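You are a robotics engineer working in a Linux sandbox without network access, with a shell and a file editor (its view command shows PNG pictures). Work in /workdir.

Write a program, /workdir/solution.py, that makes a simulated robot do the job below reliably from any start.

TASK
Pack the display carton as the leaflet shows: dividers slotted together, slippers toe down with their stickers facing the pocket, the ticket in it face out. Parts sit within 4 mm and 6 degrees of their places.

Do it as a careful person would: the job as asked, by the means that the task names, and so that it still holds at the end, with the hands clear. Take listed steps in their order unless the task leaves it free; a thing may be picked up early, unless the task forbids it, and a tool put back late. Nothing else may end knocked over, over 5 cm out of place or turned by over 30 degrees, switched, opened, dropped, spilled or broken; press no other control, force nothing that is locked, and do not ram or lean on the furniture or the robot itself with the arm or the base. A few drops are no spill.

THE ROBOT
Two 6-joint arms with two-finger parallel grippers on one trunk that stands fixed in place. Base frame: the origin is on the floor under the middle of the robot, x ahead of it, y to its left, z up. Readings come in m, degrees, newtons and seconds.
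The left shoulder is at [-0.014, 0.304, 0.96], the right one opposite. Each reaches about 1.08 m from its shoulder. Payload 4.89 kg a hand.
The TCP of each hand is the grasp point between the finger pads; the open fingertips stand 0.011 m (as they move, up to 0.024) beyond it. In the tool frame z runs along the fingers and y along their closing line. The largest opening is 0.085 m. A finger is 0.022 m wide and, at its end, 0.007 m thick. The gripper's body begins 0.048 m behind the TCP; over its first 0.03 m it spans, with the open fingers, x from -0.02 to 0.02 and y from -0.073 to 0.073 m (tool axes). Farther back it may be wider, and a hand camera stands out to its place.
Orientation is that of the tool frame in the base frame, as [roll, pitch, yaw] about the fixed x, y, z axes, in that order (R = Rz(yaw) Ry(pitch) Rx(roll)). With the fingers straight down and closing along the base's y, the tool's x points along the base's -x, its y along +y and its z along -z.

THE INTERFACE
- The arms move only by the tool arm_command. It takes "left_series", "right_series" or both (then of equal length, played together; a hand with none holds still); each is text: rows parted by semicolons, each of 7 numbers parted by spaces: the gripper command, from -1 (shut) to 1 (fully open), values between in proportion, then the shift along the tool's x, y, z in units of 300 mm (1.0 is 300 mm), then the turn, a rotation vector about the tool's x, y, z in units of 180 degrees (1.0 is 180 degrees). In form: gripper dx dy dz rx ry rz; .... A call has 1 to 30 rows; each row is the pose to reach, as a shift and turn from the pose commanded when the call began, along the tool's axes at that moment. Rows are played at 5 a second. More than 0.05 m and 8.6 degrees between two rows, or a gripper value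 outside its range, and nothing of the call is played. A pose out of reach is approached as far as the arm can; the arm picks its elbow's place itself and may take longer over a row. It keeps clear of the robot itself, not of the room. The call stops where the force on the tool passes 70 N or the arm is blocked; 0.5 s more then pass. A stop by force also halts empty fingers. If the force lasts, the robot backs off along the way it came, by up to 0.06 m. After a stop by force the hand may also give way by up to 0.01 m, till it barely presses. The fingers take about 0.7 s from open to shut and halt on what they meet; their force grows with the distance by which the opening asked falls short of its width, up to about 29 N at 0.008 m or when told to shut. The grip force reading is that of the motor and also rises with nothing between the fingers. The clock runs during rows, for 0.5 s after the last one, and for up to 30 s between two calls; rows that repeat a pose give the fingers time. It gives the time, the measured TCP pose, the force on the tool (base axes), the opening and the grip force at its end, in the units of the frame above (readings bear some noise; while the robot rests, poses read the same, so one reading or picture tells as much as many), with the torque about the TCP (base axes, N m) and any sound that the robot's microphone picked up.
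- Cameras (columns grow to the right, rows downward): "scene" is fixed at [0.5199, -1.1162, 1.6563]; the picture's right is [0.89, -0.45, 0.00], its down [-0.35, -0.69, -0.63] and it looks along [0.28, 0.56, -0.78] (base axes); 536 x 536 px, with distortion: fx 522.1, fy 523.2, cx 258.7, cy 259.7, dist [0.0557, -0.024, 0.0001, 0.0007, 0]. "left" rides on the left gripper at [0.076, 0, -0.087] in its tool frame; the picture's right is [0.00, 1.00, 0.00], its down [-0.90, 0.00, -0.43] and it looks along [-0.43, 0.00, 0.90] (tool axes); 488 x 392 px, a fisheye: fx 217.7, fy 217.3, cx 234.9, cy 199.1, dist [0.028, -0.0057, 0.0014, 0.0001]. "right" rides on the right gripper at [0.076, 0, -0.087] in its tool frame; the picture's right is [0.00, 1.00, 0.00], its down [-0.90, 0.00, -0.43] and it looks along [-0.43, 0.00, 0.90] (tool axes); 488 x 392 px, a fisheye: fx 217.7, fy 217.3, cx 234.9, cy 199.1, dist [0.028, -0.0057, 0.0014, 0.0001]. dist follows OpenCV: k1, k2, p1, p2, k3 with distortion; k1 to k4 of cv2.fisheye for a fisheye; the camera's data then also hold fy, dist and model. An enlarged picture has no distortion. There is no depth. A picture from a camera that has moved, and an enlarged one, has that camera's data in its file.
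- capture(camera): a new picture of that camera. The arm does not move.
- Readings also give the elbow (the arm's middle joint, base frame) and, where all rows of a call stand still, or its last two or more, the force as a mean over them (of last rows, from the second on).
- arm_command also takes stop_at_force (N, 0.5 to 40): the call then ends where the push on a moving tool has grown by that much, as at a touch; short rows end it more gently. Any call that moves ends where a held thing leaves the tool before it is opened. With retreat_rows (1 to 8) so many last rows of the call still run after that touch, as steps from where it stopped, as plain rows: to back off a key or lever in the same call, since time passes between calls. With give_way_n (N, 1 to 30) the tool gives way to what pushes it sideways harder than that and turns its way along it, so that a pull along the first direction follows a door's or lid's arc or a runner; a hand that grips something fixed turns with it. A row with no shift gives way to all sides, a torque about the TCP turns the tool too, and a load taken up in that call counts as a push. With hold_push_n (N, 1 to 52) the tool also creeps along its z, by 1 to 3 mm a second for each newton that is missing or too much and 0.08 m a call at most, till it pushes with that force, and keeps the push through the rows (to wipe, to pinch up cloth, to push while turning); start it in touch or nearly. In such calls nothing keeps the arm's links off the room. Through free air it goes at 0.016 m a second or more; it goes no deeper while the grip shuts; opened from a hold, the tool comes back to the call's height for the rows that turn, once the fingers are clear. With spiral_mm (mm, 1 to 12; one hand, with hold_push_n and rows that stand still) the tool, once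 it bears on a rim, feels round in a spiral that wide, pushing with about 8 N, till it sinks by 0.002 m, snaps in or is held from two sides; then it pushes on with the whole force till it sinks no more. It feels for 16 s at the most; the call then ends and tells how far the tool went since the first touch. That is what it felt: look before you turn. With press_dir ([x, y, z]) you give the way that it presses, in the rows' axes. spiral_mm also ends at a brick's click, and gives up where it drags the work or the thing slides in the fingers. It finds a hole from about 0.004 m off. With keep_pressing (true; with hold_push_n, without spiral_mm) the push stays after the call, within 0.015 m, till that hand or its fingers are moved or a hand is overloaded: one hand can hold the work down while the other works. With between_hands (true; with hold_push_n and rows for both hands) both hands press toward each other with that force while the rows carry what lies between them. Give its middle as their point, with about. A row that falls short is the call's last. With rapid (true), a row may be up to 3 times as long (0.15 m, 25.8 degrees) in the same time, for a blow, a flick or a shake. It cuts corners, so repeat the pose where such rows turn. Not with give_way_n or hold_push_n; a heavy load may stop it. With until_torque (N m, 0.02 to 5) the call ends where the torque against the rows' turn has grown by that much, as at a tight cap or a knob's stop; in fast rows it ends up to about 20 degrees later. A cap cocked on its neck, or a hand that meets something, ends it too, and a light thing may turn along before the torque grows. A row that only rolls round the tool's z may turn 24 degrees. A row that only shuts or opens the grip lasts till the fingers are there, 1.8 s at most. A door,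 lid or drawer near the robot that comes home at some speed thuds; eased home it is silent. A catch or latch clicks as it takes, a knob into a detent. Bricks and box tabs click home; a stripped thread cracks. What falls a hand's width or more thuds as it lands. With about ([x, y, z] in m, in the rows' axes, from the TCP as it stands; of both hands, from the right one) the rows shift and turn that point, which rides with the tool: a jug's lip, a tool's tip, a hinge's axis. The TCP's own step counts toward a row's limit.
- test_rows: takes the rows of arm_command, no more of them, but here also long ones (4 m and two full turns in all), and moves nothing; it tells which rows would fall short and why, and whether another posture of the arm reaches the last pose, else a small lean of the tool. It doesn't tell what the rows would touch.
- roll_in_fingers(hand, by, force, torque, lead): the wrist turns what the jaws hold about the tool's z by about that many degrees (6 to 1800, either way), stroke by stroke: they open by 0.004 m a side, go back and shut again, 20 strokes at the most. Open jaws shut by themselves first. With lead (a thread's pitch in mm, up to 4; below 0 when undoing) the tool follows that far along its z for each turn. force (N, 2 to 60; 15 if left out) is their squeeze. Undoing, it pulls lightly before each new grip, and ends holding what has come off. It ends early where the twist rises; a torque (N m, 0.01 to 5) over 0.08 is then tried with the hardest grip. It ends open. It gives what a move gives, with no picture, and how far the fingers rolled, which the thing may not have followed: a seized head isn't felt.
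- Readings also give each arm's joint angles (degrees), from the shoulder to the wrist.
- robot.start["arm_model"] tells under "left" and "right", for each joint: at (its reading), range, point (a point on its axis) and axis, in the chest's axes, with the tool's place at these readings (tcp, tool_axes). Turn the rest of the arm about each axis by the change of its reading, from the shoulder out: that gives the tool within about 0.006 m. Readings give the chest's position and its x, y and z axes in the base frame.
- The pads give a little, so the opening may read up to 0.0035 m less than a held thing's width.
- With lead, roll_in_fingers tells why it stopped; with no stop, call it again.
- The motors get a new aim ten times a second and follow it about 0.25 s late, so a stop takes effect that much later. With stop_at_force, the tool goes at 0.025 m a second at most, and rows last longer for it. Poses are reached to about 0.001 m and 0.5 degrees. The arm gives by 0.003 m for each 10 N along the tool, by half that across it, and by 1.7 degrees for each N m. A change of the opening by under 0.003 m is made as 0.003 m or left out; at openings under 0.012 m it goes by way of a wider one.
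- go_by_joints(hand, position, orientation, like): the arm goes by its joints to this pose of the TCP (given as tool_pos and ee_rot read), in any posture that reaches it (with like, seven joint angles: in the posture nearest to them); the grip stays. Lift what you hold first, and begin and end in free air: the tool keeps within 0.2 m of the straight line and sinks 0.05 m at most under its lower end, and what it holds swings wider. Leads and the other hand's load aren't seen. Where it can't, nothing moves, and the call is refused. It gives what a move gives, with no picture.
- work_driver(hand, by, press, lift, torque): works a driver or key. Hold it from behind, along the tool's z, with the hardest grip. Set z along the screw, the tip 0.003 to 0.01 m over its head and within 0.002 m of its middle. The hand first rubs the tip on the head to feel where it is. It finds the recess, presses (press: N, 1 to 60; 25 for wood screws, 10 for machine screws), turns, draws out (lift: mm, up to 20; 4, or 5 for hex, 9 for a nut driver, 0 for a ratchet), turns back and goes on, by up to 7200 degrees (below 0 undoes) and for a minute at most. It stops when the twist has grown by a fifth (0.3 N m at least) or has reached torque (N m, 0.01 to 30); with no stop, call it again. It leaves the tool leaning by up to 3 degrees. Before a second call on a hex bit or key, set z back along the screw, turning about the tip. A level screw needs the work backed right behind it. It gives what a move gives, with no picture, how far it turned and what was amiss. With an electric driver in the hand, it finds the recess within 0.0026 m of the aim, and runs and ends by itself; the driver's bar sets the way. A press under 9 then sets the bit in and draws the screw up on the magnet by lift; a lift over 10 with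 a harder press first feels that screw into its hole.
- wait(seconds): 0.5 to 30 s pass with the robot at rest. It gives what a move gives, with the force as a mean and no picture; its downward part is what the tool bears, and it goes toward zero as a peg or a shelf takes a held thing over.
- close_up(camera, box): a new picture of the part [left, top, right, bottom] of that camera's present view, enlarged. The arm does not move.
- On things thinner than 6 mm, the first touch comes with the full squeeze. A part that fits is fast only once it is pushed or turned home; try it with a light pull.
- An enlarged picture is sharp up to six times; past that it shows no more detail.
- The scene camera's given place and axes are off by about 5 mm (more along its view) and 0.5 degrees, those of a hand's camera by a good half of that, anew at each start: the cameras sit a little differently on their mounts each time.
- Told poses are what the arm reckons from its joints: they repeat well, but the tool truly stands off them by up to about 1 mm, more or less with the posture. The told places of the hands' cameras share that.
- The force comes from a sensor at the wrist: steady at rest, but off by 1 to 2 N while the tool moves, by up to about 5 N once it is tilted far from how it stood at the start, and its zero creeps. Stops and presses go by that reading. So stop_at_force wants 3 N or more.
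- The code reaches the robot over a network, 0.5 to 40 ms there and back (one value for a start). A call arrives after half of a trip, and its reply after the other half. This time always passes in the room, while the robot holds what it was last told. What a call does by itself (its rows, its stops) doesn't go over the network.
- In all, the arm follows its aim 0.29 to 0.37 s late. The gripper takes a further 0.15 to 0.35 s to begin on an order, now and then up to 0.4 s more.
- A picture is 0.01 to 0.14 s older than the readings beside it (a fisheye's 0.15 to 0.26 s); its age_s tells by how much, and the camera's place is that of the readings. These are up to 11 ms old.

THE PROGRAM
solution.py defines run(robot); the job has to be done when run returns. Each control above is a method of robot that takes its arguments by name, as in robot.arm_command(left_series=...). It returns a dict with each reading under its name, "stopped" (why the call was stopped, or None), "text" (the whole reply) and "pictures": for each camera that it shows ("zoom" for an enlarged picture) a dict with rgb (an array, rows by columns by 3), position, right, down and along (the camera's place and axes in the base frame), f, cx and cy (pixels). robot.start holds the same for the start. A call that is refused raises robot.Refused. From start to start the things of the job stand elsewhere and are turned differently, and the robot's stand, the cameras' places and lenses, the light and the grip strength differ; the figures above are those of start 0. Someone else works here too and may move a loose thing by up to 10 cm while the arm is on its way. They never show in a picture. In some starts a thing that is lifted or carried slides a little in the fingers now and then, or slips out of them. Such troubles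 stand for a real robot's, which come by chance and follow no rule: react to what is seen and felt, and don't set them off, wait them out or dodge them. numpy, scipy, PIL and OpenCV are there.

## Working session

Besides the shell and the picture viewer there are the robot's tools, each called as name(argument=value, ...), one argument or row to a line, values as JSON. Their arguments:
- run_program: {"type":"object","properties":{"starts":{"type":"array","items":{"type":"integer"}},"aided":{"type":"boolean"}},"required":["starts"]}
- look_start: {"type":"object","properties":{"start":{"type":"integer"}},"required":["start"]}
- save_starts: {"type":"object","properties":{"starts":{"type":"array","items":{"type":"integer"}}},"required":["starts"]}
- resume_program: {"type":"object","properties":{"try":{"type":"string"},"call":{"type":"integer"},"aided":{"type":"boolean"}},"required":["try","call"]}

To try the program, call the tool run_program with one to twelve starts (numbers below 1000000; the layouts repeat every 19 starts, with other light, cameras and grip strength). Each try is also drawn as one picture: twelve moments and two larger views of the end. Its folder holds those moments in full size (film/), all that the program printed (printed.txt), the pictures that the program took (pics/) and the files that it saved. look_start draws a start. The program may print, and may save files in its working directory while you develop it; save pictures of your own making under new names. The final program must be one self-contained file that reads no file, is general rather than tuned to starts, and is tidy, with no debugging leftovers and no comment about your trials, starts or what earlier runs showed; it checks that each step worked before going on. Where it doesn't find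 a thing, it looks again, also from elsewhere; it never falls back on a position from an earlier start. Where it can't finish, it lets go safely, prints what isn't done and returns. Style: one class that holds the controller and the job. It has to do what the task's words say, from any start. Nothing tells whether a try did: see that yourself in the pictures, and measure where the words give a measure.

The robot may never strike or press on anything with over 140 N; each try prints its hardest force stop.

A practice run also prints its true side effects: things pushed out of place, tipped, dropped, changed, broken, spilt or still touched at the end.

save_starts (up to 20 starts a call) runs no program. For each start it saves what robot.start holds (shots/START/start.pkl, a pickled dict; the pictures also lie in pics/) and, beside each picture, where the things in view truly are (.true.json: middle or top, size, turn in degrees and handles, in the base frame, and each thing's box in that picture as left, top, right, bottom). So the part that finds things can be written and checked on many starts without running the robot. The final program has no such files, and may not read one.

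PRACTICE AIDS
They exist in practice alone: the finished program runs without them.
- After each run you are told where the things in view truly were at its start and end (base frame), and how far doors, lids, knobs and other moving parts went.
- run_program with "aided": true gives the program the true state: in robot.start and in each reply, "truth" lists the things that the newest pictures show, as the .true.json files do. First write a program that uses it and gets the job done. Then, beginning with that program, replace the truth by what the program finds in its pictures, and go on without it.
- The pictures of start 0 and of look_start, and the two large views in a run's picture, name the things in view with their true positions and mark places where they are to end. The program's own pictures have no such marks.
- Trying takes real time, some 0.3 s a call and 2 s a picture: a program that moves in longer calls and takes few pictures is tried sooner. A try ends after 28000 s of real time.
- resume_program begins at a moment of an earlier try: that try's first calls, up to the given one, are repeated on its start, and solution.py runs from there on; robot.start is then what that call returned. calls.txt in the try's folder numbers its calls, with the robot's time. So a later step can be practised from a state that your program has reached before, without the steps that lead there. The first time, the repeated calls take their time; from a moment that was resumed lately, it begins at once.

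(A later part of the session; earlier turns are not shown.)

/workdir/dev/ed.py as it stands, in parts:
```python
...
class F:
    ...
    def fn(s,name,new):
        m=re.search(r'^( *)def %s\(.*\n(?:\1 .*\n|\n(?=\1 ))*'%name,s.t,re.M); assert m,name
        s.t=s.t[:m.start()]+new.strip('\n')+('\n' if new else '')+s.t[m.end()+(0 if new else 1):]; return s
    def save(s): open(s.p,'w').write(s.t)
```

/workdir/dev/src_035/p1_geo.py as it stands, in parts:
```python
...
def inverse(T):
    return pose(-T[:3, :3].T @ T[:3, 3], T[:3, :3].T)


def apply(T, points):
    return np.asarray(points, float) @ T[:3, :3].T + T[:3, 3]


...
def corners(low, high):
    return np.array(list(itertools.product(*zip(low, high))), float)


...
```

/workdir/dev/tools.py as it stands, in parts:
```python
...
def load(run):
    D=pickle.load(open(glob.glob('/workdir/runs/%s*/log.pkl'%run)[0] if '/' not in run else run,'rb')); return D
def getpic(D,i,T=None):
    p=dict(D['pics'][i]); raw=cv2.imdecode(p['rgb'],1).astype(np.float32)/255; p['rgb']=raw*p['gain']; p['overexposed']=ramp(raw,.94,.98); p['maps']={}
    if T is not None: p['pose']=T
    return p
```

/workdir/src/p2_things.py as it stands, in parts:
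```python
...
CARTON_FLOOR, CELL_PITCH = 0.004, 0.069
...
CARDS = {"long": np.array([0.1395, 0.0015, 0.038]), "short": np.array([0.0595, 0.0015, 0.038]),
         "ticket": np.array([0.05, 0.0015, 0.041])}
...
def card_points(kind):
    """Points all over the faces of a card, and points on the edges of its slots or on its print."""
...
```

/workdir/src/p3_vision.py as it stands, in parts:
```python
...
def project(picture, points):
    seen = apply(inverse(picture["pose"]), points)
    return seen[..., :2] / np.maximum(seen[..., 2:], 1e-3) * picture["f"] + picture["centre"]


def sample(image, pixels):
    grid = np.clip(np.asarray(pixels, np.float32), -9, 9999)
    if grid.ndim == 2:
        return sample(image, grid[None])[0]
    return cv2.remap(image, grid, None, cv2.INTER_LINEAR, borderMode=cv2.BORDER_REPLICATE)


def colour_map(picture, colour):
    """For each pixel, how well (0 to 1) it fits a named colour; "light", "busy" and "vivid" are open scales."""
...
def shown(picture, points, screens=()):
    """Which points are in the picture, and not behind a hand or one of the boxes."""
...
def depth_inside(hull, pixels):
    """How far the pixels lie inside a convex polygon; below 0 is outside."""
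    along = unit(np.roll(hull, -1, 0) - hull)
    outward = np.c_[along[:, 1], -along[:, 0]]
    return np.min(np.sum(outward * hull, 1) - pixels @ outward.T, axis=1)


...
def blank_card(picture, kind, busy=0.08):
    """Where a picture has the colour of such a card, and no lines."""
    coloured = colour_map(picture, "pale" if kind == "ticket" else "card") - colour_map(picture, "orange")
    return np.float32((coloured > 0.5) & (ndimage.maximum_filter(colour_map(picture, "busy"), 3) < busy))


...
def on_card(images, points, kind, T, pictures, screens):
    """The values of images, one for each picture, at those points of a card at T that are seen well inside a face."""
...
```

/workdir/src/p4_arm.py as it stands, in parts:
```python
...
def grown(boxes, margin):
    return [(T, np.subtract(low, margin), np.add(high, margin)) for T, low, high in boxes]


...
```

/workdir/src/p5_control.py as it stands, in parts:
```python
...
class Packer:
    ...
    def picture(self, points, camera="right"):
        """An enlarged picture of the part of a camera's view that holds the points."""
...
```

```bash
cd /workdir; cat build.sh; cat dev/debug.py; cat dev/j.py; cat dev/cl.py; cat dev/off.py; cat dev/ed.py; cat dev/lg.sh
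```

```text
#!/bin/bash
# build.sh [extra files]  -> solution.py
cd /workdir; cat src/p[0-9]_*.py "$@" > solution.py; python3 -c "import ast;ast.parse(open('solution.py').read())"; wc -l solution.py

# ---- development harness (not part of the final program)
import pickle as _pk, sys as _sys, time as _time, traceback as _tb
np.set_printoptions(precision=1, suppress=True, linewidth=200)
_out=open('out.txt','w'); _pics=[]; _fits=[]; _cur=[None]; _calls=[0]; _truth={}
def _log(*a): print('%5.0f c%d'%(_cur[0].reading['t'],_calls[0]),*a,file=_out,flush=True)
def _six(D): return np.r_[D[:3,3]*1000,np.degrees(to_vector(D[:3,:3]))]
_fit=fit
def fit(model,T,pictures,spread,reach=0.005,screens=(),*a,**kw):
    r=_fit(model,T,pictures,spread,reach,screens,*a,**kw); f=_sys._getframe(1)
    while f.f_code.co_name in('<genexpr>','first_good','best_first'): f=f.f_back
    name=f.f_code.co_name
    _fits.append(dict(name=name,model=model,T=T,pics=[(p['id'],p['pose']) for p in pictures],args=(spread,reach,screens,*a),kw=kw,result=r))
    _log('  fit',len(_fits)-1,name,'q %.2f'%r[1],_six(inverse(T)@r[0]),'cam',_six(r[2]),[p['id'] for p in pictures])
    return r
class _Link:
    def __init__(s,robot): s.r=robot; s.start=robot.start; s.Refused=robot.Refused
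    def __getattr__(s,name):
        def call(**kw):
            _calls[0]+=1; r=getattr(s.r,name)(**kw)
            if name=='close_up': _truth['raw']=r['pictures']['zoom']['rgb']
            if r.get('truth'):
                tool=np.array(r.get('right_tool_pos',_cur[0].reading['right_tool_pos']))
                for t in r['truth']:
                    o=[u for u in _truth.get('now',[]) if u['name']==t['name']]
                    if o and min(np.linalg.norm(np.subtract(u['centre'],t['centre'])) for u in o)>0.006 and not any(t['name'].split()[0] in (h[0],'size') for h in _cur[0].held if 'left the' not in (r.get('stopped') or '')):
                        _log('MOVED',t['name'],o[0]['centre'],o[0]['yaw'],'->',t['centre'],t['yaw'],t['tilt'],t['foot_top_z'],'tool',tool.round(2).tolist())
                _truth['now']=r['truth']; _truth.setdefault('all',[]).append((_calls[0],name,r['truth']))
            if r.get('stopped'): _log('STOP' if 'as much as' not in r['stopped'] else '  touch',r['stopped'][11:70],r.get('right_force'),r.get('right_opening'))
            if 'sound' in r.get('text','') or 'thud' in r.get('text',''): _log('SOUND',[l for l in r['text'].split('\n') if 'sound' in l or 'thud' in l])
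            return r
        return call
def _wrap(name):
    g=getattr(Packer,name)
    def f(s,*a,**k):
        _log(name,*[x for x in a if isinstance(x,(str,tuple,float))]); t=_time.process_time(); n0=len(_fits)
        if name=='pick_up_card': G=a[1]; _log('PINCH at',(apply(G,(0,0,.024))*1000).round(),'dir',G[:3,2].round(2).tolist(),'down %.2f'%(s.loose[a[0]]@G)[2,2],'seat',(apply(inverse(s.rack),a[4][:3,3])*1000).round())
        try: r=g(s,*a,**k)
        except Setback as e:
            if not hasattr(e,'seen'): _log('SETBACK in',name,*[x for x in a if isinstance(x,tuple)][:1],e); e.seen=1
            raise
        if name=='sits_well' and max(f['result'][1] for f in _fits[n0:])>0.35:
            k=max(range(n0,len(_fits)),key=lambda k:_fits[k]['result'][1]); P=inverse(s.carton)@_fits[k]['result'][0]; _log('PLACED',a[0],_six(pose(P[:3,3]-PLACES[a[0]][:3,3],P[:3,:3]@PLACES[a[0]][:3,:3].T)),'' if r else 'NOTE bad q %.2f f%d'%(_fits[k]['result'][1],k))
        if name=='match_card':
            T=s.loose.get(a[0]); k=max(range(n0,len(_fits)),key=lambda k:_fits[k]['result'][1] if T is None else -apart(T,_fits[k]['result'][0])[0]); tr=[t for t in _truth.get('now',[]) if t['name'].startswith({'ticket':'size'}.get(a[0][0],a[0][0]))]
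            _log('CARD',a[0][0],'f%d q%.2f/%.2f n%d'%(k,_fits[k]['result'][1],face_shown(a[0][0],_fits[k]['result'][0],a[1],grown(_fits[k]['args'][2],.004)),len(_fits)-n0),*(['none'] if T is None else [(apply(inverse(s.rack),T[:3,3])*1000).round(),'up',(T[:3,2]@s.rack[:3,:3]).round(2).tolist(),'err %.1f'%min([np.linalg.norm(T[:3,3]-t['centre'])*1000 for t in tr] or [-1])]))
        if name=='measure_held' and a[0][0] in CARDS:
            k=max(range(n0,len(_fits)),key=lambda k:_fits[k]['result'][1]); _log('HELD f%d q%.2f w%.1f'%(k,_fits[k]['result'][1],s.opening()*1000),_six(inverse(_fits[n0]['T'])@_fits[k]['result'][0]))
        if name=='close_on': _log('  opening %.1f'%(s.opening()*1000),s.reading['right_grasp_force'],_six(a[2]@s.held[a[0]]))
        if name=='pack_part': _states.append((_calls[0],_pk.dumps({k:v for k,v in s.__dict__.items() if k not in('robot','reading','overview','scene')}|{'scene':{**s.scene,'overexposed':0,'rgb':np.zeros(s.scene['rgb'].shape[:2],bool),'maps':{}}}),[(p['id'],p['pose']) for p in s.overview]))
        if _time.process_time()-t>8: _log('  cpu',name,round(_time.process_time()-t))
        return r
    setattr(Packer,name,f)
_states=[]
for _n,_v in list(vars(Packer).items()):
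    if callable(_v) and _n not in 'stays_up seat_for pinch_for view_all_round card_grasp measure_near lift carton_distance carton_seen failed_before askew tool opening arm_boxes lost insist in_carton showing_poses see_again play line grip obstacles room_for picture carton_points packing_grasp __init__ best_match free_spots round_place view face follow_carton travel pack work lower screens way_in still_holding'.split(): _wrap(_n)
_picture=Packer.picture
def _pic(s,*a,**k):
    p=_picture(s,*a,**k); p['id']=len(_pics)
    _pics.append({**p,'overexposed':0,'rgb':cv2.imencode('.png',_truth['raw'])[1],'gain':s.gains[p['camera']],'maps':{},'truth':_truth.get('now'),'tool':s.tool(),'opening':s.opening(),'tag':_sys._getframe(1).f_code.co_name})
    return p
Packer.picture=_pic
def _restore(p,run,call):
    D=_pk.load(open('/workdir/runs/%s/log.pkl'%run,'rb')); c,state,ov=[s for s in D['states'] if s[0]<=call][-1]
    p.__dict__.update(_pk.loads(state))
    for i,T in ov:
        q=dict(D['pics'][i]); q['id']=len(_pics); _pics.append(dict(q)); raw=cv2.imdecode(q['rgb'],1).astype(np.float32)/255; q.update(rgb=raw*q['gain'],overexposed=ramp(raw,.94,.98),maps={},pose=T); p.overview.append(q)
def _true(p,part):
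    tr=_truth['now']; t=[t for t in tr if t['name'].startswith(' '.join(part))]; ds=[u['centre'] for u in tr if 'divider' in u['name']]
    return ((np.array(t[0]['centre'])-np.mean(ds,0)*(1,1,0))@p.carton[:3,:3]-PLACES[part][:3,3]-(0,0,BENCH))*1000 if t else None
def job(p): p.work()
def run(robot):
    p=Packer(_Link(robot)); _cur[0]=p
    try: job(p)
    except Exception: _tb.print_exc(file=_out); print('EXC',_tb.format_exc()[-150:])
    try:
        for k,v in PLACES.items():
            if k[0] in ('left','right') and 'now' in _truth: d=_true(p,k); print('TRUE',k[0][0].upper()+k[1][0],None if d is None else d.round(1),file=_out)
    except Exception: pass
    _out.close(); _pk.dump(dict(pics=_pics,fits=_fits,states=_states,truth=_truth.get('all'),start={k:v for k,v in robot.start.items()}),open('log.pkl','wb'))
def job(p):
    p.insist(p.set_up); rng=np.random.default_rng(int(p.carton[0,3]*1e6)); res=[]
    for part in [*DIVIDERS,('ticket','card')]:
        drops=1 if part[0]!='long' or rng.random()<LONG_SHARE else 0; bad=False
        for k in range(4):
            try:
                if bad: p.recover(part)
                bad=True; p.arrange_carton()
                if drops:
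                    p.take_card(part); p.lift(part); drops-=1
                    if p.held:
                        t=p.tool(); d=(rng.uniform(0.005,0.05),rng.uniform(-.015,.015),0); a=(0,rng.uniform(0,8),rng.uniform(-20,20)*(1 if part[0]=='short' else .25))
                        p.line(pose(t[:3,3]+d,turn('xyz',a)@t[:3,:3])); p.release(FOR_CARD); p.play([p.tool()]*5); _log('DROP',part,np.round(d,3).tolist(),np.round(a))
                    continue
                if part not in p.packed: p.pack_part(part)
                if part in p.packed: break
            except (Setback,p.robot.Refused) as e: _log('NOTE',e)
        res.append(part in p.packed)
        if not res[-1] and part[0]=='long': break
    print(res)
LONG_SHARE=0
# cl.py prefix: compact card-recovery log
import glob,re,sys
for d in sorted(glob.glob('/workdir/runs/%s*'%sys.argv[1])):
    print('\n==',d.split('/')[-1],end=''); on=False; seen=[]
    for l in open(d+'/out.txt'):
        l=re.sub(r'\[ ','[',re.sub(r' +',' ',l.strip())); m=re.match(r'\d+ (c\d+) (.*)',l)
        if not m: continue
        c,t=m.groups(); t=re.sub(r'(?<=\d)\.(?=[ \]])','',t); t=re.sub(r"\('(\w)\w+', '[a-z ]*(\d?)'\)",r'\1\2',t).replace(', ',' ').replace('0.','.') if 'CARD' in t or 'PINCH' in t or 'DROP' in t else re.sub(r"\('(\w)\w+', '[a-z ]*(\d?)'\)",r'\1\2',t)
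        if t.startswith('DROP') or 'left the' in t and 'SETBACK' in t: print('\n'+c,t[:32],end=''); on=True
        elif not on: continue
        elif t.startswith('CARD'):
            if re.search(r'n1 \[-?7[5-9] -?(4[3-7]|[0-2]) 4\d\] up \[-?\.0\d? -?\.0\d? 1',t): continue
            key=tuple(round(float(x)/8) for x in re.search(r'\[(.*?)\]',t)[1].split()) if '[' in t else None
            if key and any(max(abs(a-b) for a,b in zip(key,o))<=1 and u==t[t.index('up'):][:0] for o,u in seen[-4:]) and not re.search(r'-1\.0\]|-\.9\d\]',t): continue
            if key: seen.append((key,''))
            print('\n  ',c,t[5:6]+t[t.index(' f'):],end='')
        elif t.startswith('PINCH'): print('\n  ',c,t,end='')
        elif t.startswith('opening'): print(' | w'+t.split()[1],end='')
        elif t.startswith('HELD'):
            if float(re.search(r'q([\d.]+)',t)[1])<0.8 or max(abs(float(x)) for x in t[t.index('[')+1:-1].split())>2.5: print(' |',t,end='')
        elif t.startswith('slide_card'): print(' | SLIDE',end='')
        elif t.startswith(('NOTE','STOP')): print(' |',c,t[:70].replace('(right hand): ',''),end='')
        elif t.startswith('PLACED') and 'NOTE' not in t: print(' |',t[:9],end='')
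exec(open('/workdir/dev/lib.py').read())
exec(compile(open('/workdir/src/p5_control.py').read(),'p5_control.py','exec'))
class _R: pass
def packer(run,call=10**9):
    D=load(run); r=_R(); r.start=D['start']; p=Packer(r)
    c,state,ov=([s for s in D['states'] if s[0]<=call] or D['states'][:1])[-1]
    p.__dict__.update(pickle.loads(state)); p.overview=[getpic(D,i,T) for i,T in ov]; p.D=D
    return p
def why(p,tool,opening,*without):
    j=joints_for(p.arms['right'],tool)
    if j is None: return 'reach'
    names=['bench','unseen','leaflet','rack','carton',*p.packed,*p.loose]; B=np.vstack([moved_balls(tool,hand_balls(opening)),link_balls(forward(p.arms['right'],j)[1])])
    g=[(clearance(B[:,None],p.obstacles(*[m for m in names if m!=n])),n) for n in names if n not in without]
    c,n=min(g,key=lambda a:a[0].min()); return '%s b%d %.1f'%(n,c.argmin(),c.min()*1000)
import re
class F:
    def __init__(s,n): s.p='/workdir/'+n; s.t=open(s.p).read()
    def rep(s,a,b):
        assert s.t.count(a)==1,(s.t.count(a),a); s.t=s.t.replace(a,b); return s
    def fn(s,name,new):
        m=re.search(r'^( *)def %s\(.*\n(?:\1 .*\n|\n(?=\1 ))*'%name,s.t,re.M); assert m,name
        s.t=s.t[:m.start()]+new.strip('\n')+('\n' if new else '')+s.t[m.end()+(0 if new else 1):]; return s
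    def save(s): open(s.p,'w').write(s.t)
#!/bin/bash
# lg.sh run [from-call] [n]
grep -vE " fit |sits_well|let_go|release|close_on \(|lift_slipper|measure_held|line_up|put_in|take_|empty_hand|  opening|approach_slipper \(.*\)$|TRUE|match_card|survey|look_at_card" /workdir/runs/$1*/out.txt | awk -v f=${2:-0} '{split($2,a,"c"); if (a[2]>=f) print}' | sed -E "s/ +/ /g; s/\('(.)[a-z]*', '(.)[a-z]* ?([0-9]?)'\)/\1\2\3/g; s/ toddler slipper//; s/ tool \[.*//" | cut -c1-140 | awk '{k=$2; if (k==p && $3=="PLACED") {$1="";$2="";$3=""; printf " |%s",$0} else printf "\n%s",$0; p=k}' | sed -E 's/ +/ /g' | head -${3:-40}; echo
```

```bash
cd /workdir; python3 dev/cl.py 040 | cut -c1-260 | head -70; cat dev/lib.py; cat dev/ms.py; ls dev
```

```text
== 040_start44
c41 DROP s1 [.024 .01 .0] [0 7 -20]
   c59 t f169 q.97/1.00 n1 [77 -45 50] up [-.0 .0 1.0] err 1.5
   c59 s f195 q.99/1.00 n26 [44 77 16] up [.0 .92 -.4] err 1.8 | SLIDE | c67 NOTE there is no way to grip it
   c85 s f208 q.94/.60 n1 none
   c85 s f235 q.99/.00 n73 none
   c85 s f294 q.82/1.00 n33 [56 -28 137] up [-.99 -.03 -.16] err 159.4 | SLIDE | c93 NOTE there is no way to grip it
   c111 s f365 q.99/.00 n1 none
   c111 s f414 q.70/.85 n76 [-78 -51 44] up [-.02 -.22 -.98] err 7.2 | SLIDE | c119 NOTE there is no way to grip it | c122 NOTE the fingers did not get hold of it
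   c142 s f486 q.94/.71 n77 [-77 1 47] up [-.0 -.0 -1.0] err 1.6 | w2.8
c157 DROP s2 [.05 .005 .0] [0 2 -14]
   c175 t f577 q.96/1.00 n1 [77 -45 50] up [-.0 .01 1.0] err 1.5
   c175 s f620 q1.00/1.00 n43 [-90 102 6] up [.04 .99 -.13] err 1.4 | SLIDE | c183 NOTE there is no way to grip it
   c201 s f632 q.98/1.00 n1 [44 77 16] up [.0 .92 -.4] err 1.6 | SLIDE | c201 NOTE there is no way to grip it | w2.8
c208 DROP s3 [.041 .002 .0] [0 1 10]
   c226 s f671 q.98/1.00 n22 [-84 -43 26] up [.19 -.98 .0] err 2.0
   c234 PINCH at [-24 -4 16] dir [-.33 -.26 -.91] down -.29 seat [77 0 46] | w6.9 | w2.8 | HELD f683 q0.97 w2.8 [-1.5 1 -3.7 0.2 4.2 0.2] | PLACED s3 | w2.8
c276 DROP t [.038 -.005 .0] [0 0 -1]
   c294 s f690 q.59/.61 n1 none
   c294 s f742 q1.00/.00 n59 none
   c294 s f765 q.78/1.00 n36 [-52 24 159] up [-.03 .22 -.98] err 175.5
   c302 t f820 q.97/1.00 n30 [85 49 27] up [.05 1.0 -.02] err 2.4
   c310 PINCH at [34 6 24] dir [-.81 .5 -.3] down -.49 seat [0 -45 49] | w12.7
   c330 t f831 q.99/1.00 n1 [-2 -41 49] up [.0 .12 .99] err 1.8 | w2.8 | PLACED t 
== 040_start47
c72 DROP s1 [.007 .006 .0] [0 6 4]
   c90 s f218 q.97/1.00 n24 [53 42 26] up [-.1 1.0 -.02] err 2.4
   c98 PINCH at [45 7 22] dir [-.7 .67 -.25] down -.66 seat [77 0 68] | w14.0 | HELD f228 q0.84 w3.2 [-5.7 0.7 2.9 0.2 -0 -0.1]
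   c118 s f229 q.96/1.00 n1 [82 -4 67] up [-1.0 .0 -.0] err 1.2
   c118 PINCH at [37 0 10] dir [-.94 .0 -.34] down -.94 seat [77 0 46] | w2.8
   c138 s f231 q.95/.84 n28 [78 3 46] up [-.0 .08 1.0] err 1.2 | w2.8 | PLACED s1 | w2.8
c160 DROP s2 [.032 -.001 .0] [0 6 -9]
   c178 s f305 q.98/1.00 n38 [-80 75 17] up [-.0 .91 -.42] err 1.5 | SLIDE | c186 NOTE there is no way to grip it | SLIDE | c204 NOTE there is no way to grip it | SLIDE | c222 NOTE there is no way to grip it | w2.8 | c226 STOP row 5 the held thing left the too
   c245 s f360 q.96/1.00 n15 [-82 -45 43] up [-.0 .02 -1.0] err 3.1 | w2.8
c260 DROP s3 [.024 -.012 .0] [0 5 -0]
   c278 s f396 q.99/1.00 n22 [-78 3 28] up [.01 .97 .24] err 1.4
   c286 PINCH at [-49 6 22] dir [.7 .67 .25] down -.60 seat [77 0 68] | c288 NOTE the fingers met something on their way in
   c308 PINCH at [-48 4 18] dir [.74 .67 .0] down -.65 seat [77 0 68] | c311 NOTE the fingers met something on their way in | w2.8
c319 DROP t [.046 -.008 .0] [0 1 -2]
   c337 t f452 q.98/1.00 n29 [90 81 16] up [.0 .94 -.35] err 2.1 | SLIDE | c345 NOTE there is no way to grip it | SLIDE | c363 NOTE there is no way to grip it | SLIDE | c381 NOTE there is no way to grip it
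for f in ('p0_head','p1_geo','p2_things','p3_vision','p4_arm'): exec(compile(open('/workdir/src/%s.py'%f).read(),f+'.py','exec'))
exec(open('/workdir/dev/tools.py').read())
# ms.py scale cols run:item[:index]...
exec(open('/workdir/dev/lib.py').read())
sc=float(sys.argv[1]); ims=[];lab=[];C={}
for a in sys.argv[3:]:
    r,a,*ix=a.split(':'); D=C.get(r) or C.setdefault(r,load(r.replace('.','_start')+('/' if 0 else '')) if '.' not in r else load('/workdir/runs/%s/log.pkl'%r.replace('.','_start')))
    if a[0]=='p': ims.append(draw(getpic(D,int(a[1:])),[],sc)); lab.append(r+' '+a); continue
    f=D['fits'][int(a[1:])]
    for j,(i,T) in enumerate(f['pics']):
        if ix and str(j) not in ix[0]: continue
        p=getpic(D,i,T)
        if p['camera']==f.get('kw',{}).get('camera','scene'): p['pose']=T@f['result'][2]
        ims.append(draw(p,[(f['model'],f['result'][0])],sc,f['args'][2])); lab.append('%s %s p%d %s %.2f'%(r,a,i,f['name'],f['result'][1]))
sheet(ims,int(sys.argv[2]),labels=lab)
a.png
b.png
base.py
bias.py
cal.py
cal2.pkl
cl.py
debug.py
e.py
e1.py
e2.py
e3.py
e4.py
e5.py
e6.py
ed.py
extra.py
fs.py
held.py
hist.py
j.py
lg.sh
lib.py
m0.png
m1.png
m2.png
mont.py
ms.py
off.py
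par.py
pl.py
plan.py
q.py
show.py
src_021
src_026
src_035
sum.py
t.py
t1.py
t2.py
t3.py
t4.py
t5.py
t6.py
tools.py
tr.py
tw.py
v1.py
v2.py
v3.py
v4.py
```

```bash
cd /workdir; cat dev/tools.py; python3 dev/ms.py 0.8 4 040.44:f208 040.44:f690
```

```text
import pickle,json,glob,sys,os,time
np.set_printoptions(precision=2,suppress=True,linewidth=170)
def mk(c,corr=np.eye(4),gain=1):
    return dict(overexposed=ramp(c['rgb'].astype(np.float32)/255,.94,.98),rgb=c['rgb'].astype(np.float32)/255*np.float32(gain),f=c['f'],centre=np.array([c['cx'],c['cy']]),pose=told_pose(c)@corr,hands=hand_boxes(c['tool'],c.get('opening',0.085)) if 'tool' in c else [],maps={},tag=c.get('tag'),truth=c.get('truth'),tool=c.get('tool'),camera=c.get('cam'))
def draw(pic,items,scale=1,screens=()):
    im=cv2.resize((np.clip(pic['rgb'],0,1)*255).astype(np.uint8),None,fx=scale,fy=scale,interpolation=cv2.INTER_CUBIC if scale>1 else cv2.INTER_AREA)
    for model,T in items:
      for part in model:
        pts,n,tab=edge_candidates(part,T,pic,0.002+part['tolerance'],screens)
        if not len(pts): continue
        px=project(pic,apply(T,pts))
        ok=np.any((tab[:,7:]>0.2)&(np.abs(tab[:,2:7]-(px*n).sum(1)[:,None])<2.2*tab[:,1:2]),1)
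        for p,o in zip(px,ok): cv2.circle(im,tuple(np.round(((np.clip(p,-50,2000)+0.5)*scale-0.5)*16).astype(int).tolist()),14,(0,255,0) if o else (255,0,255),-1,cv2.LINE_AA,4)
    return im
def sheet(ims,cols,out='/workdir/dev/a.png',labels=None):
    h=max(i.shape[0] for i in ims);w=max(i.shape[1] for i in ims)
    W=np.zeros((h*((len(ims)+cols-1)//cols),w*min(cols,len(ims)),3),np.uint8)
    for k,i in enumerate(ims):
        if i.dtype!=np.uint8: i=(np.clip(i,0,1)*255).astype(np.uint8)
        if i.ndim==2: i=np.dstack([i]*3)
        W[h*(k//cols):h*(k//cols)+i.shape[0],w*(k%cols):w*(k%cols)+i.shape[1]]=i
        if labels: cv2.putText(W,str(labels[k]),(w*(k%cols)+4,h*(k//cols)+14),0,0.45,(255,255,0),1,cv2.LINE_AA)
    cv2.imwrite(out,W[...,::-1])
def brief(T): return '%s %.1f'%((T[:3,3]*1000).round(1),heading(T[:3,0]))
def load(run):
    D=pickle.load(open(glob.glob('/workdir/runs/%s*/log.pkl'%run)[0] if '/' not in run else run,'rb')); return D
def getpic(D,i,T=None):
    p=dict(D['pics'][i]); raw=cv2.imdecode(p['rgb'],1).astype(np.float32)/255; p['rgb']=raw*p['gain']; p['overexposed']=ramp(raw,.94,.98); p['maps']={}
    if T is not None: p['pose']=T
    return p
```

View /workdir/dev/a.png

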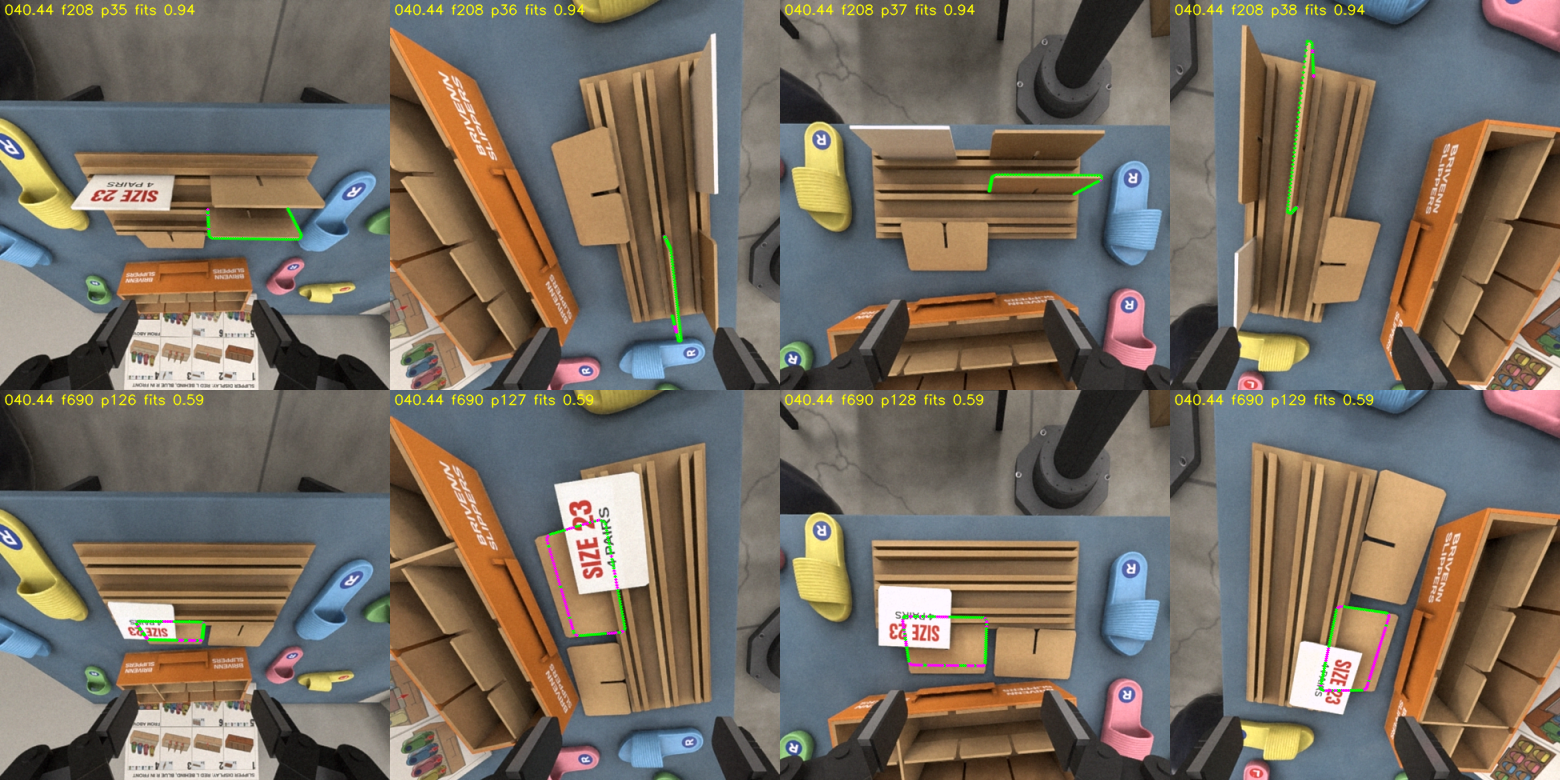

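```bash
cd /workdir; cat > dev/t.py <<'E'
exec(open('/workdir/dev/lib.py').read())
def ev2(kind,T,pictures,screens):
    y=CARDS[kind][1]
    marks=np.array(list(itertools.product(*{"long":([0,-CELL_PITCH,CELL_PITCH],(-y,y),np.linspace(.002,.03,12)),"short":([0],(-y,y),np.linspace(-.002,-.03,12))}[kind])))
    tot=[]
    for p in pictures:
        side=np.sign(apply(inverse(T),p["pose"][:3,3])[1]); m=marks[marks[:,1]*side>0]
        face = apply(T, corners(CARDS[kind] * (-1, side, -1), CARDS[kind] * (1, side, 1)))
        hull=cv2.convexHull(np.float32(project(p, face)))[:, 0]
        ok=shown(p,apply(T,m),screens)&(depth_inside(hull,project(p,apply(T,m)))>3)
        a,b,c=(sample(colour_map(p,'light'),project(p,apply(T,m+(x,0,0)))) for x in (0,-.006,.006))
        tot.append(np.clip(np.abs(a-(b+c)/2)-np.abs(b-c)/2,0,.5)[ok])
    return np.sum(np.concatenate(tot)-.08)
def ev1(kind,T,pictures,screens):
    marks = card_points(kind)[1]
    images = [1 - blank_card(p, kind) for p in pictures]
    on, *beside = (on_card(images, marks + (x, 0, 0), kind, T, pictures, screens) for x in (0, -0.015, 0.015))
    return np.sum(on - np.mean(np.concatenate([[0], *beside])) - 0.06)
for run in sorted(glob.glob('/workdir/runs/0[34][890]_*/log.pkl')):
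    if '/030' in run: continue
    D=load(run); seen=[]
    for k,f in enumerate(D['fits']):
        if f['name']!='fits' or f['result'][1]<0.85 or len(f['pics'])<4: continue
        T=f['result'][0]; w=f['model'][0]['solids'][0][:,0].max(); kind='long' if w>.1 else 'short' if w>.055 else 'ticket'
        if kind=='ticket' or any(i==f['pics'][0][0] and np.linalg.norm(T[:3,3]-o)<.01 for i,o in seen): continue
        seen.append((f['pics'][0][0],T[:3,3])); P=[getpic(D,i,X) for i,X in f['pics']]; sc=f['args'][2]
        tr=min((t for t in P[0]['truth'] if t['name'].startswith(kind)),key=lambda t:np.linalg.norm(T[:3,3]-t['centre']))
        if T[2,2]<0: T=T@np.diag([1,-1,-1,1])
        b=on_card([blank_card(p, kind) for p in P], card_points(kind)[0], kind, T, P, grown(sc,.004))
        F=T@np.diag([1,-1,-1,1])
        print(run[14:25],k,kind[0],'q%.2f err%.0f upz%.2f face %d/%d'%(f['result'][1],np.linalg.norm(T[:3,3]-tr['centre'])*1000,T[2,2],b.sum(),len(b)),'old %.0f %.0f new %.1f %.1f'%(ev1(kind,T,P,sc),ev1(kind,F,P,sc),ev2(kind,T,P,sc),ev2(kind,F,P,sc)))
E
python3 dev/t.py | cut -c1-90 | head -70
```

```text
038_start43 25 s q0.98 err2 upz0.02 face 270/294 old 4 90 new -3.5 20.2
038_start43 26 s q0.98 err1 upz0.01 face 422/432 old 90 0 new 20.2 -3.6
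038_start43 75 s q0.87 err161 upz0.98 face 0/0 old 0 0 new 0.0 -0.1
038_start43 258 s q0.95 err268 upz0.91 face 0/5 old 0 0 new -0.2 -0.1
038_start43 260 s q0.89 err223 upz0.00 face 1/8 old 0 0 new 0.0 0.0
039_start47 170 s q0.93 err2 upz1.00 face 57/94 old 4 1 new 8.8 -1.2
039_start47 171 s q0.98 err2 upz1.00 face 0/0 old 13 0 new 10.5 -3.0
039_start47 178 s q0.99 err2 upz0.39 face 232/251 old 10 79 new -2.8 19.7
039_start47 211 s q0.89 err313 upz0.29 face 6/14 old -1 0 new -0.5 0.0
039_start47 431 s q0.98 err251 upz0.09 face 0/0 old 0 0 new 0.0 0.0
039_start47 448 s q0.98 err2 upz0.39 face 232/253 old 11 79 new -2.7 19.7
039_start47 449 s q0.92 err3 upz1.00 face 127/217 old 9 12 new 9.1 -1.4
039_start47 451 s q0.91 err3 upz1.00 face 63/119 old 2 -1 new 7.8 -0.0
039_start47 482 s q0.89 err335 upz0.26 face 4/8 old 2 0 new -0.3 0.0
039_start47 514 s q0.94 err145 upz0.04 face 0/0 old 0 0 new 0.0 0.0
039_start47 618 s q0.97 err2 upz1.00 face 137/140 old 23 0 new 7.6 -1.2
039_start47 753 s q0.90 err2 upz0.39 face 0/0 old -0 89 new -3.3 20.2
039_start47 792 s q0.97 err128 upz0.01 face 0/0 old 0 0 new 0.0 0.0
039_start47 838 s q0.86 err1 upz0.00 face 187/240 old -1 32 new -3.7 -0.9
039_start47 866 s q0.94 err2 upz0.00 face 180/226 old 32 -22 new -0.6 -3.8
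039_start47 908 s q0.91 err3 upz1.00 face 102/154 old 8 12 new 9.0 -0.5
039_start47 1001 s q0.92 err2 upz0.99 face 138/152 old 23 0 new 9.1 -1.5
039_start47 1059 s q0.97 err1 upz0.99 face 121/171 old 12 11 new 9.9 -2.1
039_start47 1094 s q0.87 err166 upz0.26 face 5/10 old 2 0 new -0.2 0.0
039_start47 1216 s q0.86 err12 upz0.00 face 190/228 old -16 -8 new -3.6 -3.5
039_start47 1283 s q0.97 err1 upz0.99 face 124/178 old 14 7 new 9.4 -2.8
039_start47 1288 s q0.91 err3 upz0.33 face 232/253 old 10 79 new -3.3 19.7
039_start47 1394 s q0.93 err19 upz0.45 face 0/0 old 0 0 new 0.0 0.0
039_start47 1411 s q0.89 err2 upz0.99 face 137/152 old 23 -1 new 9.5 -1.7
039_start47 1569 s q0.98 err2 upz0.03 face 263/287 old 3 90 new -3.4 20.2
039_start47 1570 s q0.86 err3 upz0.04 face 415/428 old -3 90 new -3.1 20.2
039_start47 1604 s q0.91 err110 upz0.01 face 0/0 old 0 0 new 0.0 0.0
039_start47 1606 s q0.97 err97 upz0.99 face 0/0 old 0 0 new 0.0 0.0
040_start44 167 s q0.93 err2 upz1.00 face 42/82 old 2 0 new 7.6 -1.3
040_start44 168 s q0.95 err2 upz1.00 face 114/209 old 9 1 new 12.9 -2.1
040_start44 195 s q0.99 err2 upz0.40 face 227/251 old 9 79 new -2.8 19.7
040_start44 196 s q0.97 err2 upz0.40 face 406/414 old -0 90 new -3.3 20.2
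040_start44 207 s q0.98 err2 upz0.40 face 227/251 old 8 79 new -2.9 19.7
040_start44 208 s q0.94 err1 upz1.00 face 32/82 old 1 5 new 7.7 -1.3
040_start44 209 s q0.95 err2 upz1.00 face 121/210 old 6 0 new 11.6 -2.8
040_start44 251 s q0.87 err152 upz0.35 face 0/0 old 0 0 new 0.0 0.0
040_start44 319 s q0.95 err73 upz0.04 face 0/0 old 0 0 new 0.0 0.0
040_start44 342 s q0.95 err2 upz0.40 face 0/0 old 5 88 new -2.2 20.2
040_start44 364 s q0.99 err2 upz0.40 face 12/12 old 9 75 new -2.7 16.8
040_start44 366 s q0.95 err2 upz1.00 face 118/210 old 8 6 new 10.5 -2.3
040_start44 368 s q0.93 err2 upz1.00 face 32/82 old 3 1 new 8.0 -1.4
040_start44 419 s q0.97 err83 upz0.88 face 0/0 old 0 0 new 0.0 0.0
040_start44 424 s q0.89 err171 upz0.06 face 0/0 old 0 0 new 0.0 0.0
040_start44 455 s q0.86 err79 upz0.97 face 0/0 old 0 0 new 0.0 0.0
040_start44 464 s q0.99 err1 upz1.00 face 0/0 old 17 -2 new 7.6 -0.7
040_start44 483 s q0.99 err2 upz0.40 face 227/251 old 9 79 new -2.9 19.7
040_start44 484 s q0.95 err2 upz1.00 face 133/210 old 12 4 new 12.0 -2.4
040_start44 486 s q0.94 err2 upz1.00 face 37/82 old -0 2 new 8.3 -1.4
040_start44 563 s q0.97 err1 upz1.00 face 111/126 old 14 -1 new 5.0 -0.8
040_start44 575 s q0.99 err2 upz0.40 face 227/251 old 9 79 new -3.0 19.7
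040_start44 576 s q0.96 err1 upz1.00 face 148/210 old 16 3 new 9.3 -2.7
040_start44 620 s q1.00 err1 upz0.13 face 245/268 old 6 84 new -2.9 20.2
040_start44 621 s q1.00 err2 upz0.11 face 409/419 old -1 90 new -3.1 20.2
040_start44 632 s q0.98 err2 upz0.40 face 227/251 old 10 79 new -2.4 19.7
040_start44 633 s q1.00 err1 upz0.12 face 244/268 old 8 85 new -3.1 20.2
040_start44 634 s q0.96 err1 upz1.00 face 149/210 old 17 2 new 8.5 -2.2
040_start44 647 s q0.98 err2 upz0.40 face 226/250 old 9 79 new -2.8 19.7
040_start44 648 s q1.00 err2 upz0.12 face 244/268 old 6 85 new -2.8 20.2
040_start44 671 s q0.98 err2 upz0.00 face 272/294 old 88 3 new 20.2 -3.2
040_start44 672 s q0.91 err2 upz0.03 face 424/434 old 90 0 new 20.2 -3.0
040_start44 682 s q0.99 err2 upz1.00 face 99/112 old 7 -1 new 2.9 -1.4
040_start44 691 s q1.00 err2 upz0.13 face 245/268 old 5 85 new -2.8 20.2
040_start44 732 s q0.85 err65 upz0.36 face 0/0 old 0 0 new 0.0 0.0
040_start44 735 s q0.96 err18 upz0.33 face 0/0 old 0 0 new 0.0 0.0
040_start44 741 s q0.86 err109 upz0.04 face 0/0 old 0 0 new 0.0 0.0
```

```bash
cd /workdir/dev; cat > e.py <<'E'
from ed import F
f=F('src/p2_things.py')
f.fn('card_points','''
def card_points(kind):
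    """Points all over the faces of a card, and points in its slots or on its print."""
    x, y, z = CARDS[kind]
    face = (np.linspace(0.004 - x, x - 0.004, 14), (-y, y), np.linspace(0.004 - z, z - 0.004, 8))
    marks = {"long": ((-CELL_PITCH, 0, CELL_PITCH), (-y, y), np.linspace(0.002, 0.03, 12)),
             "short": ([0], (-y, y), np.linspace(-0.002, -0.03, 12)),
             "ticket": (np.linspace(-0.04, 0.04, 40), [-y], np.linspace(0.012, 0.03, 8))}[kind]
    return [np.array(list(itertools.product(*spans))) for spans in (face, marks)]
''').save()
f=F('src/p3_vision.py')
f.fn('on_card','''
def on_card(points, kind, T, picture, screens, border):
    """Those points (own frame) of a card at T that a picture shows so many pixels inside a face."""
    side = np.sign(apply(inverse(T), picture["pose"][:3, 3])[1])
    face = project(picture, apply(T, corners(CARDS[kind] * (-1, side, -1), CARDS[kind] * (1, side, 1))))
    inside = depth_inside(cv2.convexHull(np.float32(face))[:, 0], project(picture, apply(T, points)))
    return points[(points[:, 1] * side > 0) & shown(picture, apply(T, points), screens) & (inside > border)]
''').fn('face_shown','''
def face_shown(kind, T, pictures, screens):
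    """How far (0 to 1) the pictures show blank card where one at T would be. Print and shadows are allowed for."""
    seen = [apply(T, on_card(card_points(kind)[0], kind, T, picture, screens, 6)) for picture in pictures]
    blank = np.concatenate([sample(blank_card(p, kind), project(p, points)) for p, points in zip(pictures, seen)])
    return min(blank.sum() / max(len(blank) * (0.35 if kind == "ticket" or abs(T[2, 1]) < 0.3 else 0.65), 20), 1)
''').fn('right_way_round','''
def right_way_round(kind, T, pictures, screens):
    """Of the four poses in which a card has the same outline, the one that its slots or its print speak for."""
    def evidence(T, picture):
        marks = on_card(card_points(kind)[1], kind, T, picture, screens, 3)
        if kind == "ticket":
            return np.sum(sample(colour_map(picture, "red"), project(picture, apply(T, marks))) - 0.06)
        on, left, right = (np.log(sample(picture["rgb"], project(picture, apply(T, marks + (x, 0, 0)))) + 0.03)
                           for x in (0, -0.006, 0.006))
        line = np.linalg.norm(2 * on - left - right, axis=1) - np.linalg.norm(left - right, axis=1)
        return np.sum(np.clip(line, 0, 0.7) - 0.1)

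    return max((T @ np.diag([x, x * z, z, 1]) for z in (1, -1) for x in (1, -1)),
               key=lambda turned: sum(evidence(turned, picture) for picture in pictures))
''').fn('sample','''
def sample(image, pixels):
    grid = np.clip(np.asarray(pixels, np.float32), -9, 9999)
    if grid.ndim == 2:
        return sample(image, grid[None])[0] if len(grid) else image[0, :0]
    return cv2.remap(image, grid, None, cv2.INTER_LINEAR, borderMode=cv2.BORDER_REPLICATE)
''').save()
E
python3 e.py; cat > t.py <<'E'
exec(open('/workdir/dev/lib.py').read())
for run in sorted(glob.glob('/workdir/runs/0[34][890]_*/log.pkl')):
    if '/030' in run: continue
    D=load(run); seen=[]; C={}; print('\n',run[14:25]); good=[]
    for k,f in enumerate(D['fits']):
        if f['name']!='fits' or f['result'][1]<0.55 or len(f['pics'])<4: continue
        T=f['result'][0]; w=f['model'][0]['solids'][0][:,0].max(); kind='long' if w>.1 else 'short' if w>.055 else 'ticket'
        if f['pics'][0][0] not in C: C={f['pics'][0][0]:[getpic(D,i,X) for i,X in f['pics']]}
        P=C[f['pics'][0][0]]; sc=f['args'][2]
        tr=min((t for t in P[0]['truth'] if t['name'].startswith({'ticket':'size'}.get(kind,kind))),key=lambda t:np.linalg.norm(T[:3,3]-t['centre']))
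        err=np.linalg.norm(T[:3,3]-tr['centre'])*1000; s=f['result'][1]*face_shown(kind,T,P,grown(sc,.004))
        if s>0.55 and err>15: print(' FP',k,kind[0],'%.2f e%.0f n%.1f'%(s,err,abs(T[2,1])),end='')
        if s>0.58 and err<6 and abs(T[2,2])>.9: good.append('%s%.2f%s'%(kind[0],s,'+' if right_way_round(kind,T@np.diag([1,-1,-1,1]),P,sc)[2,2]>0 else '-'))
    print('\n',*good)
E
python3 t.py | cut -c1-900
```

```text
 038_start43
 FP 6 s 0.56 e81 n0.3 FP 14 s 0.55 e72 n0.1 FP 44 s 0.58 e251 n0.0 FP 68 s 0.58 e251 n0.0 FP 122 s 0.76 e250 n0.1 FP 132 s 0.57 e208 n0.3 FP 150 s 0.55 e240 n0.2 FP 151 s 0.70 e230 n0.2 FP 157 s 0.65 e227 n0.2 FP 160 s 0.57 e215 n0.1 FP 162 s 0.56 e200 n0.1 FP 179 s 0.63 e88 n0.5 FP 264 s 0.59 e236 n0.3 FP 270 s 0.64 e212 n0.0 FP 272 s 0.55 e237 n0.3 FP 277 s 0.62 e202 n0.1 FP 281 s 0.59 e236 n0.2 FP 285 s 0.60 e83 n0.5
 t0.95+ t0.97+ t0.96+

 039_start47
 FP 209 s 0.73 e409 n0.5 FP 243 s 0.58 e19 n0.5 FP 262 s 0.70 e36 n0.1 FP 272 s 0.56 e85 n0.1 FP 311 s 0.73 e409 n0.5 FP 345 s 0.58 e19 n0.5 FP 396 s 0.58 e189 n0.6 FP 480 s 0.77 e419 n0.3 FP 512 s 0.59 e163 n0.3 FP 525 s 0.62 e36 n0.1 FP 526 s 0.62 e61 n0.0 FP 540 s 0.61 e46 n0.0 FP 575 s 0.77 e419 n0.3 FP 607 s 0.59 e163 n0.3 FP 620 s 0.66 e36 n0.1 FP 621 s 0.63 e61 n0.0 FP 622 s 0.56 e89 n0.1 FP 670 s 0.77 e419 n0.3 FP 677 s 0.61 e19 n0.1 FP 702 s 0.59 e163 n0.3 FP 765 s 0.57 e69 n0.3 FP 779 s 0.73 e76 n0.2 FP 780 s 0.65 e68 n0.0 FP 785 s 0.61 e74 n0.3 FP 799 s 0.61 e58 n0.3 FP 873 t 0.63 e426 n1.0 FP 875 t 0.75 e361 n0.8 FP 879 t 0.62 e421 n0.9 FP 880 t 0.59 e418 n0.4 FP 905 t 0.85 e406 n0.6 FP 906 t 0.67 e400 n0.9 FP 907 t 0.91 e484 n0.5 FP 910 s 0.62 e64 n0.1 FP 939 s 0.62 e18 n0.1 FP 944 s 0.63 e55 n0.0 FP 959 s 0.70 e270 n0.5 FP 973 s 0.58 e91 n0.1 FP 1018 s 0.57 e97 n0.2 FP 1020
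 s0.93+ s0.89+ s0.98+ s0.98+ s0.89+ s0.60+ s0.98+ t0.97+ s0.93+ s0.89+ s0.92+ s0.71+ s0.91+ s0.89+ s0.93+ t0.96+ s0.92+ s0.96+ s0.71+ s0.91+ s0.89+ s0.93+ s0.97+ s0.92+ s0.91+ s0.91+ s0.93+ s0.90+ s0.98+ s0.92+ s0.66+ s0.97+ s0.76+ s0.87+ s0.92+ s0.93+ s0.97+ s0.98+ t0.89+ s0.89+ s0.98+ s0.69+ s0.89+ s0.65+ s0.90+ t0.89+

 040_start44
 FP 212 s 0.68 e31 n0.1 FP 213 s 0.61 e60 n0.1 FP 220 s 0.56 e75 n0.1 FP 244 s 0.58 e71 n0.3 FP 263 s 0.57 e98 n0.1 FP 280 s 0.57 e123 n0.2 FP 369 s 0.61 e30 n0.1 FP 371 s 0.59 e80 n0.1 FP 379 s 0.66 e51 n0.1 FP 380 s 0.56 e45 n0.0 FP 407 s 0.55 e129 n0.3 FP 413 s 0.60 e124 n0.2 FP 425 s 0.60 e174 n0.3 FP 461 s 0.57 e49 n0.4 FP 467 s 0.58 e34 n0.2 FP 487 s 0.68 e30 n0.1 FP 495 s 0.56 e72 n0.1 FP 496 s 0.64 e71 n0.0 FP 519 s 0.56 e73 n0.3 FP 537 s 0.55 e129 n0.3 FP 538 s 0.57 e16 n0.8 FP 540 s 0.64 e123 n0.2 FP 587 s 0.57 e74 n0.1 FP 594 s 0.59 e43 n0.0 FP 657 s 0.60 e66 n0.1 FP 659 s 0.55 e77 n0.0 FP 700 s 0.72 e81 n0.1 FP 701 s 0.59 e93 n0.1 FP 702 s 0.60 e83 n0.0 FP 716 s 0.66 e16 n0.8 FP 736 s 0.56 e25 n0.6 FP 737 s 0.65 e104 n0.0 FP 747 s 0.67 e16 n0.8 FP 749 s 0.66 e125 n0.4 FP 796 t 0.71 e55 n0.1 FP 818 t 0.59 e22 n1.0
 s0.93+ s0.95+ t0.97+ s0.94+ s0.95+ t0.97+ s0.94+ s0.95+ t0.97+ s0.93+ s0.63+ s0.95+ t0.97+ s0.94+ s0.97+ s0.96+ t0.96+ s0.96+ t0.96+ t0.97+ s0.99+ t0.99+

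 040_start47
 FP 175 s 0.67 e61 n0.1 FP 176 s 0.78 e71 n0.1 FP 177 s 0.69 e43 n0.1 FP 178 s 0.75 e30 n0.1 FP 197 s 0.63 e63 n0.1 FP 199 s 0.65 e52 n0.0 FP 252 s 0.56 e53 n0.0 FP 256 s 0.67 e70 n0.2 FP 257 s 0.58 e69 n0.0 FP 278 s 0.64 e89 n0.1 FP 451 t 0.64 e26 n0.9
 s0.93+ s0.97+ t0.95+ s0.95+ s0.96+ s0.93+ s0.96+ t0.97+ s0.95+ s0.97+ t0.96+ s0.97+ t0.97+ s0.97+ t0.97+ t0.96+ s0.96+ s0.93+ t0.97+ t0.96+
```

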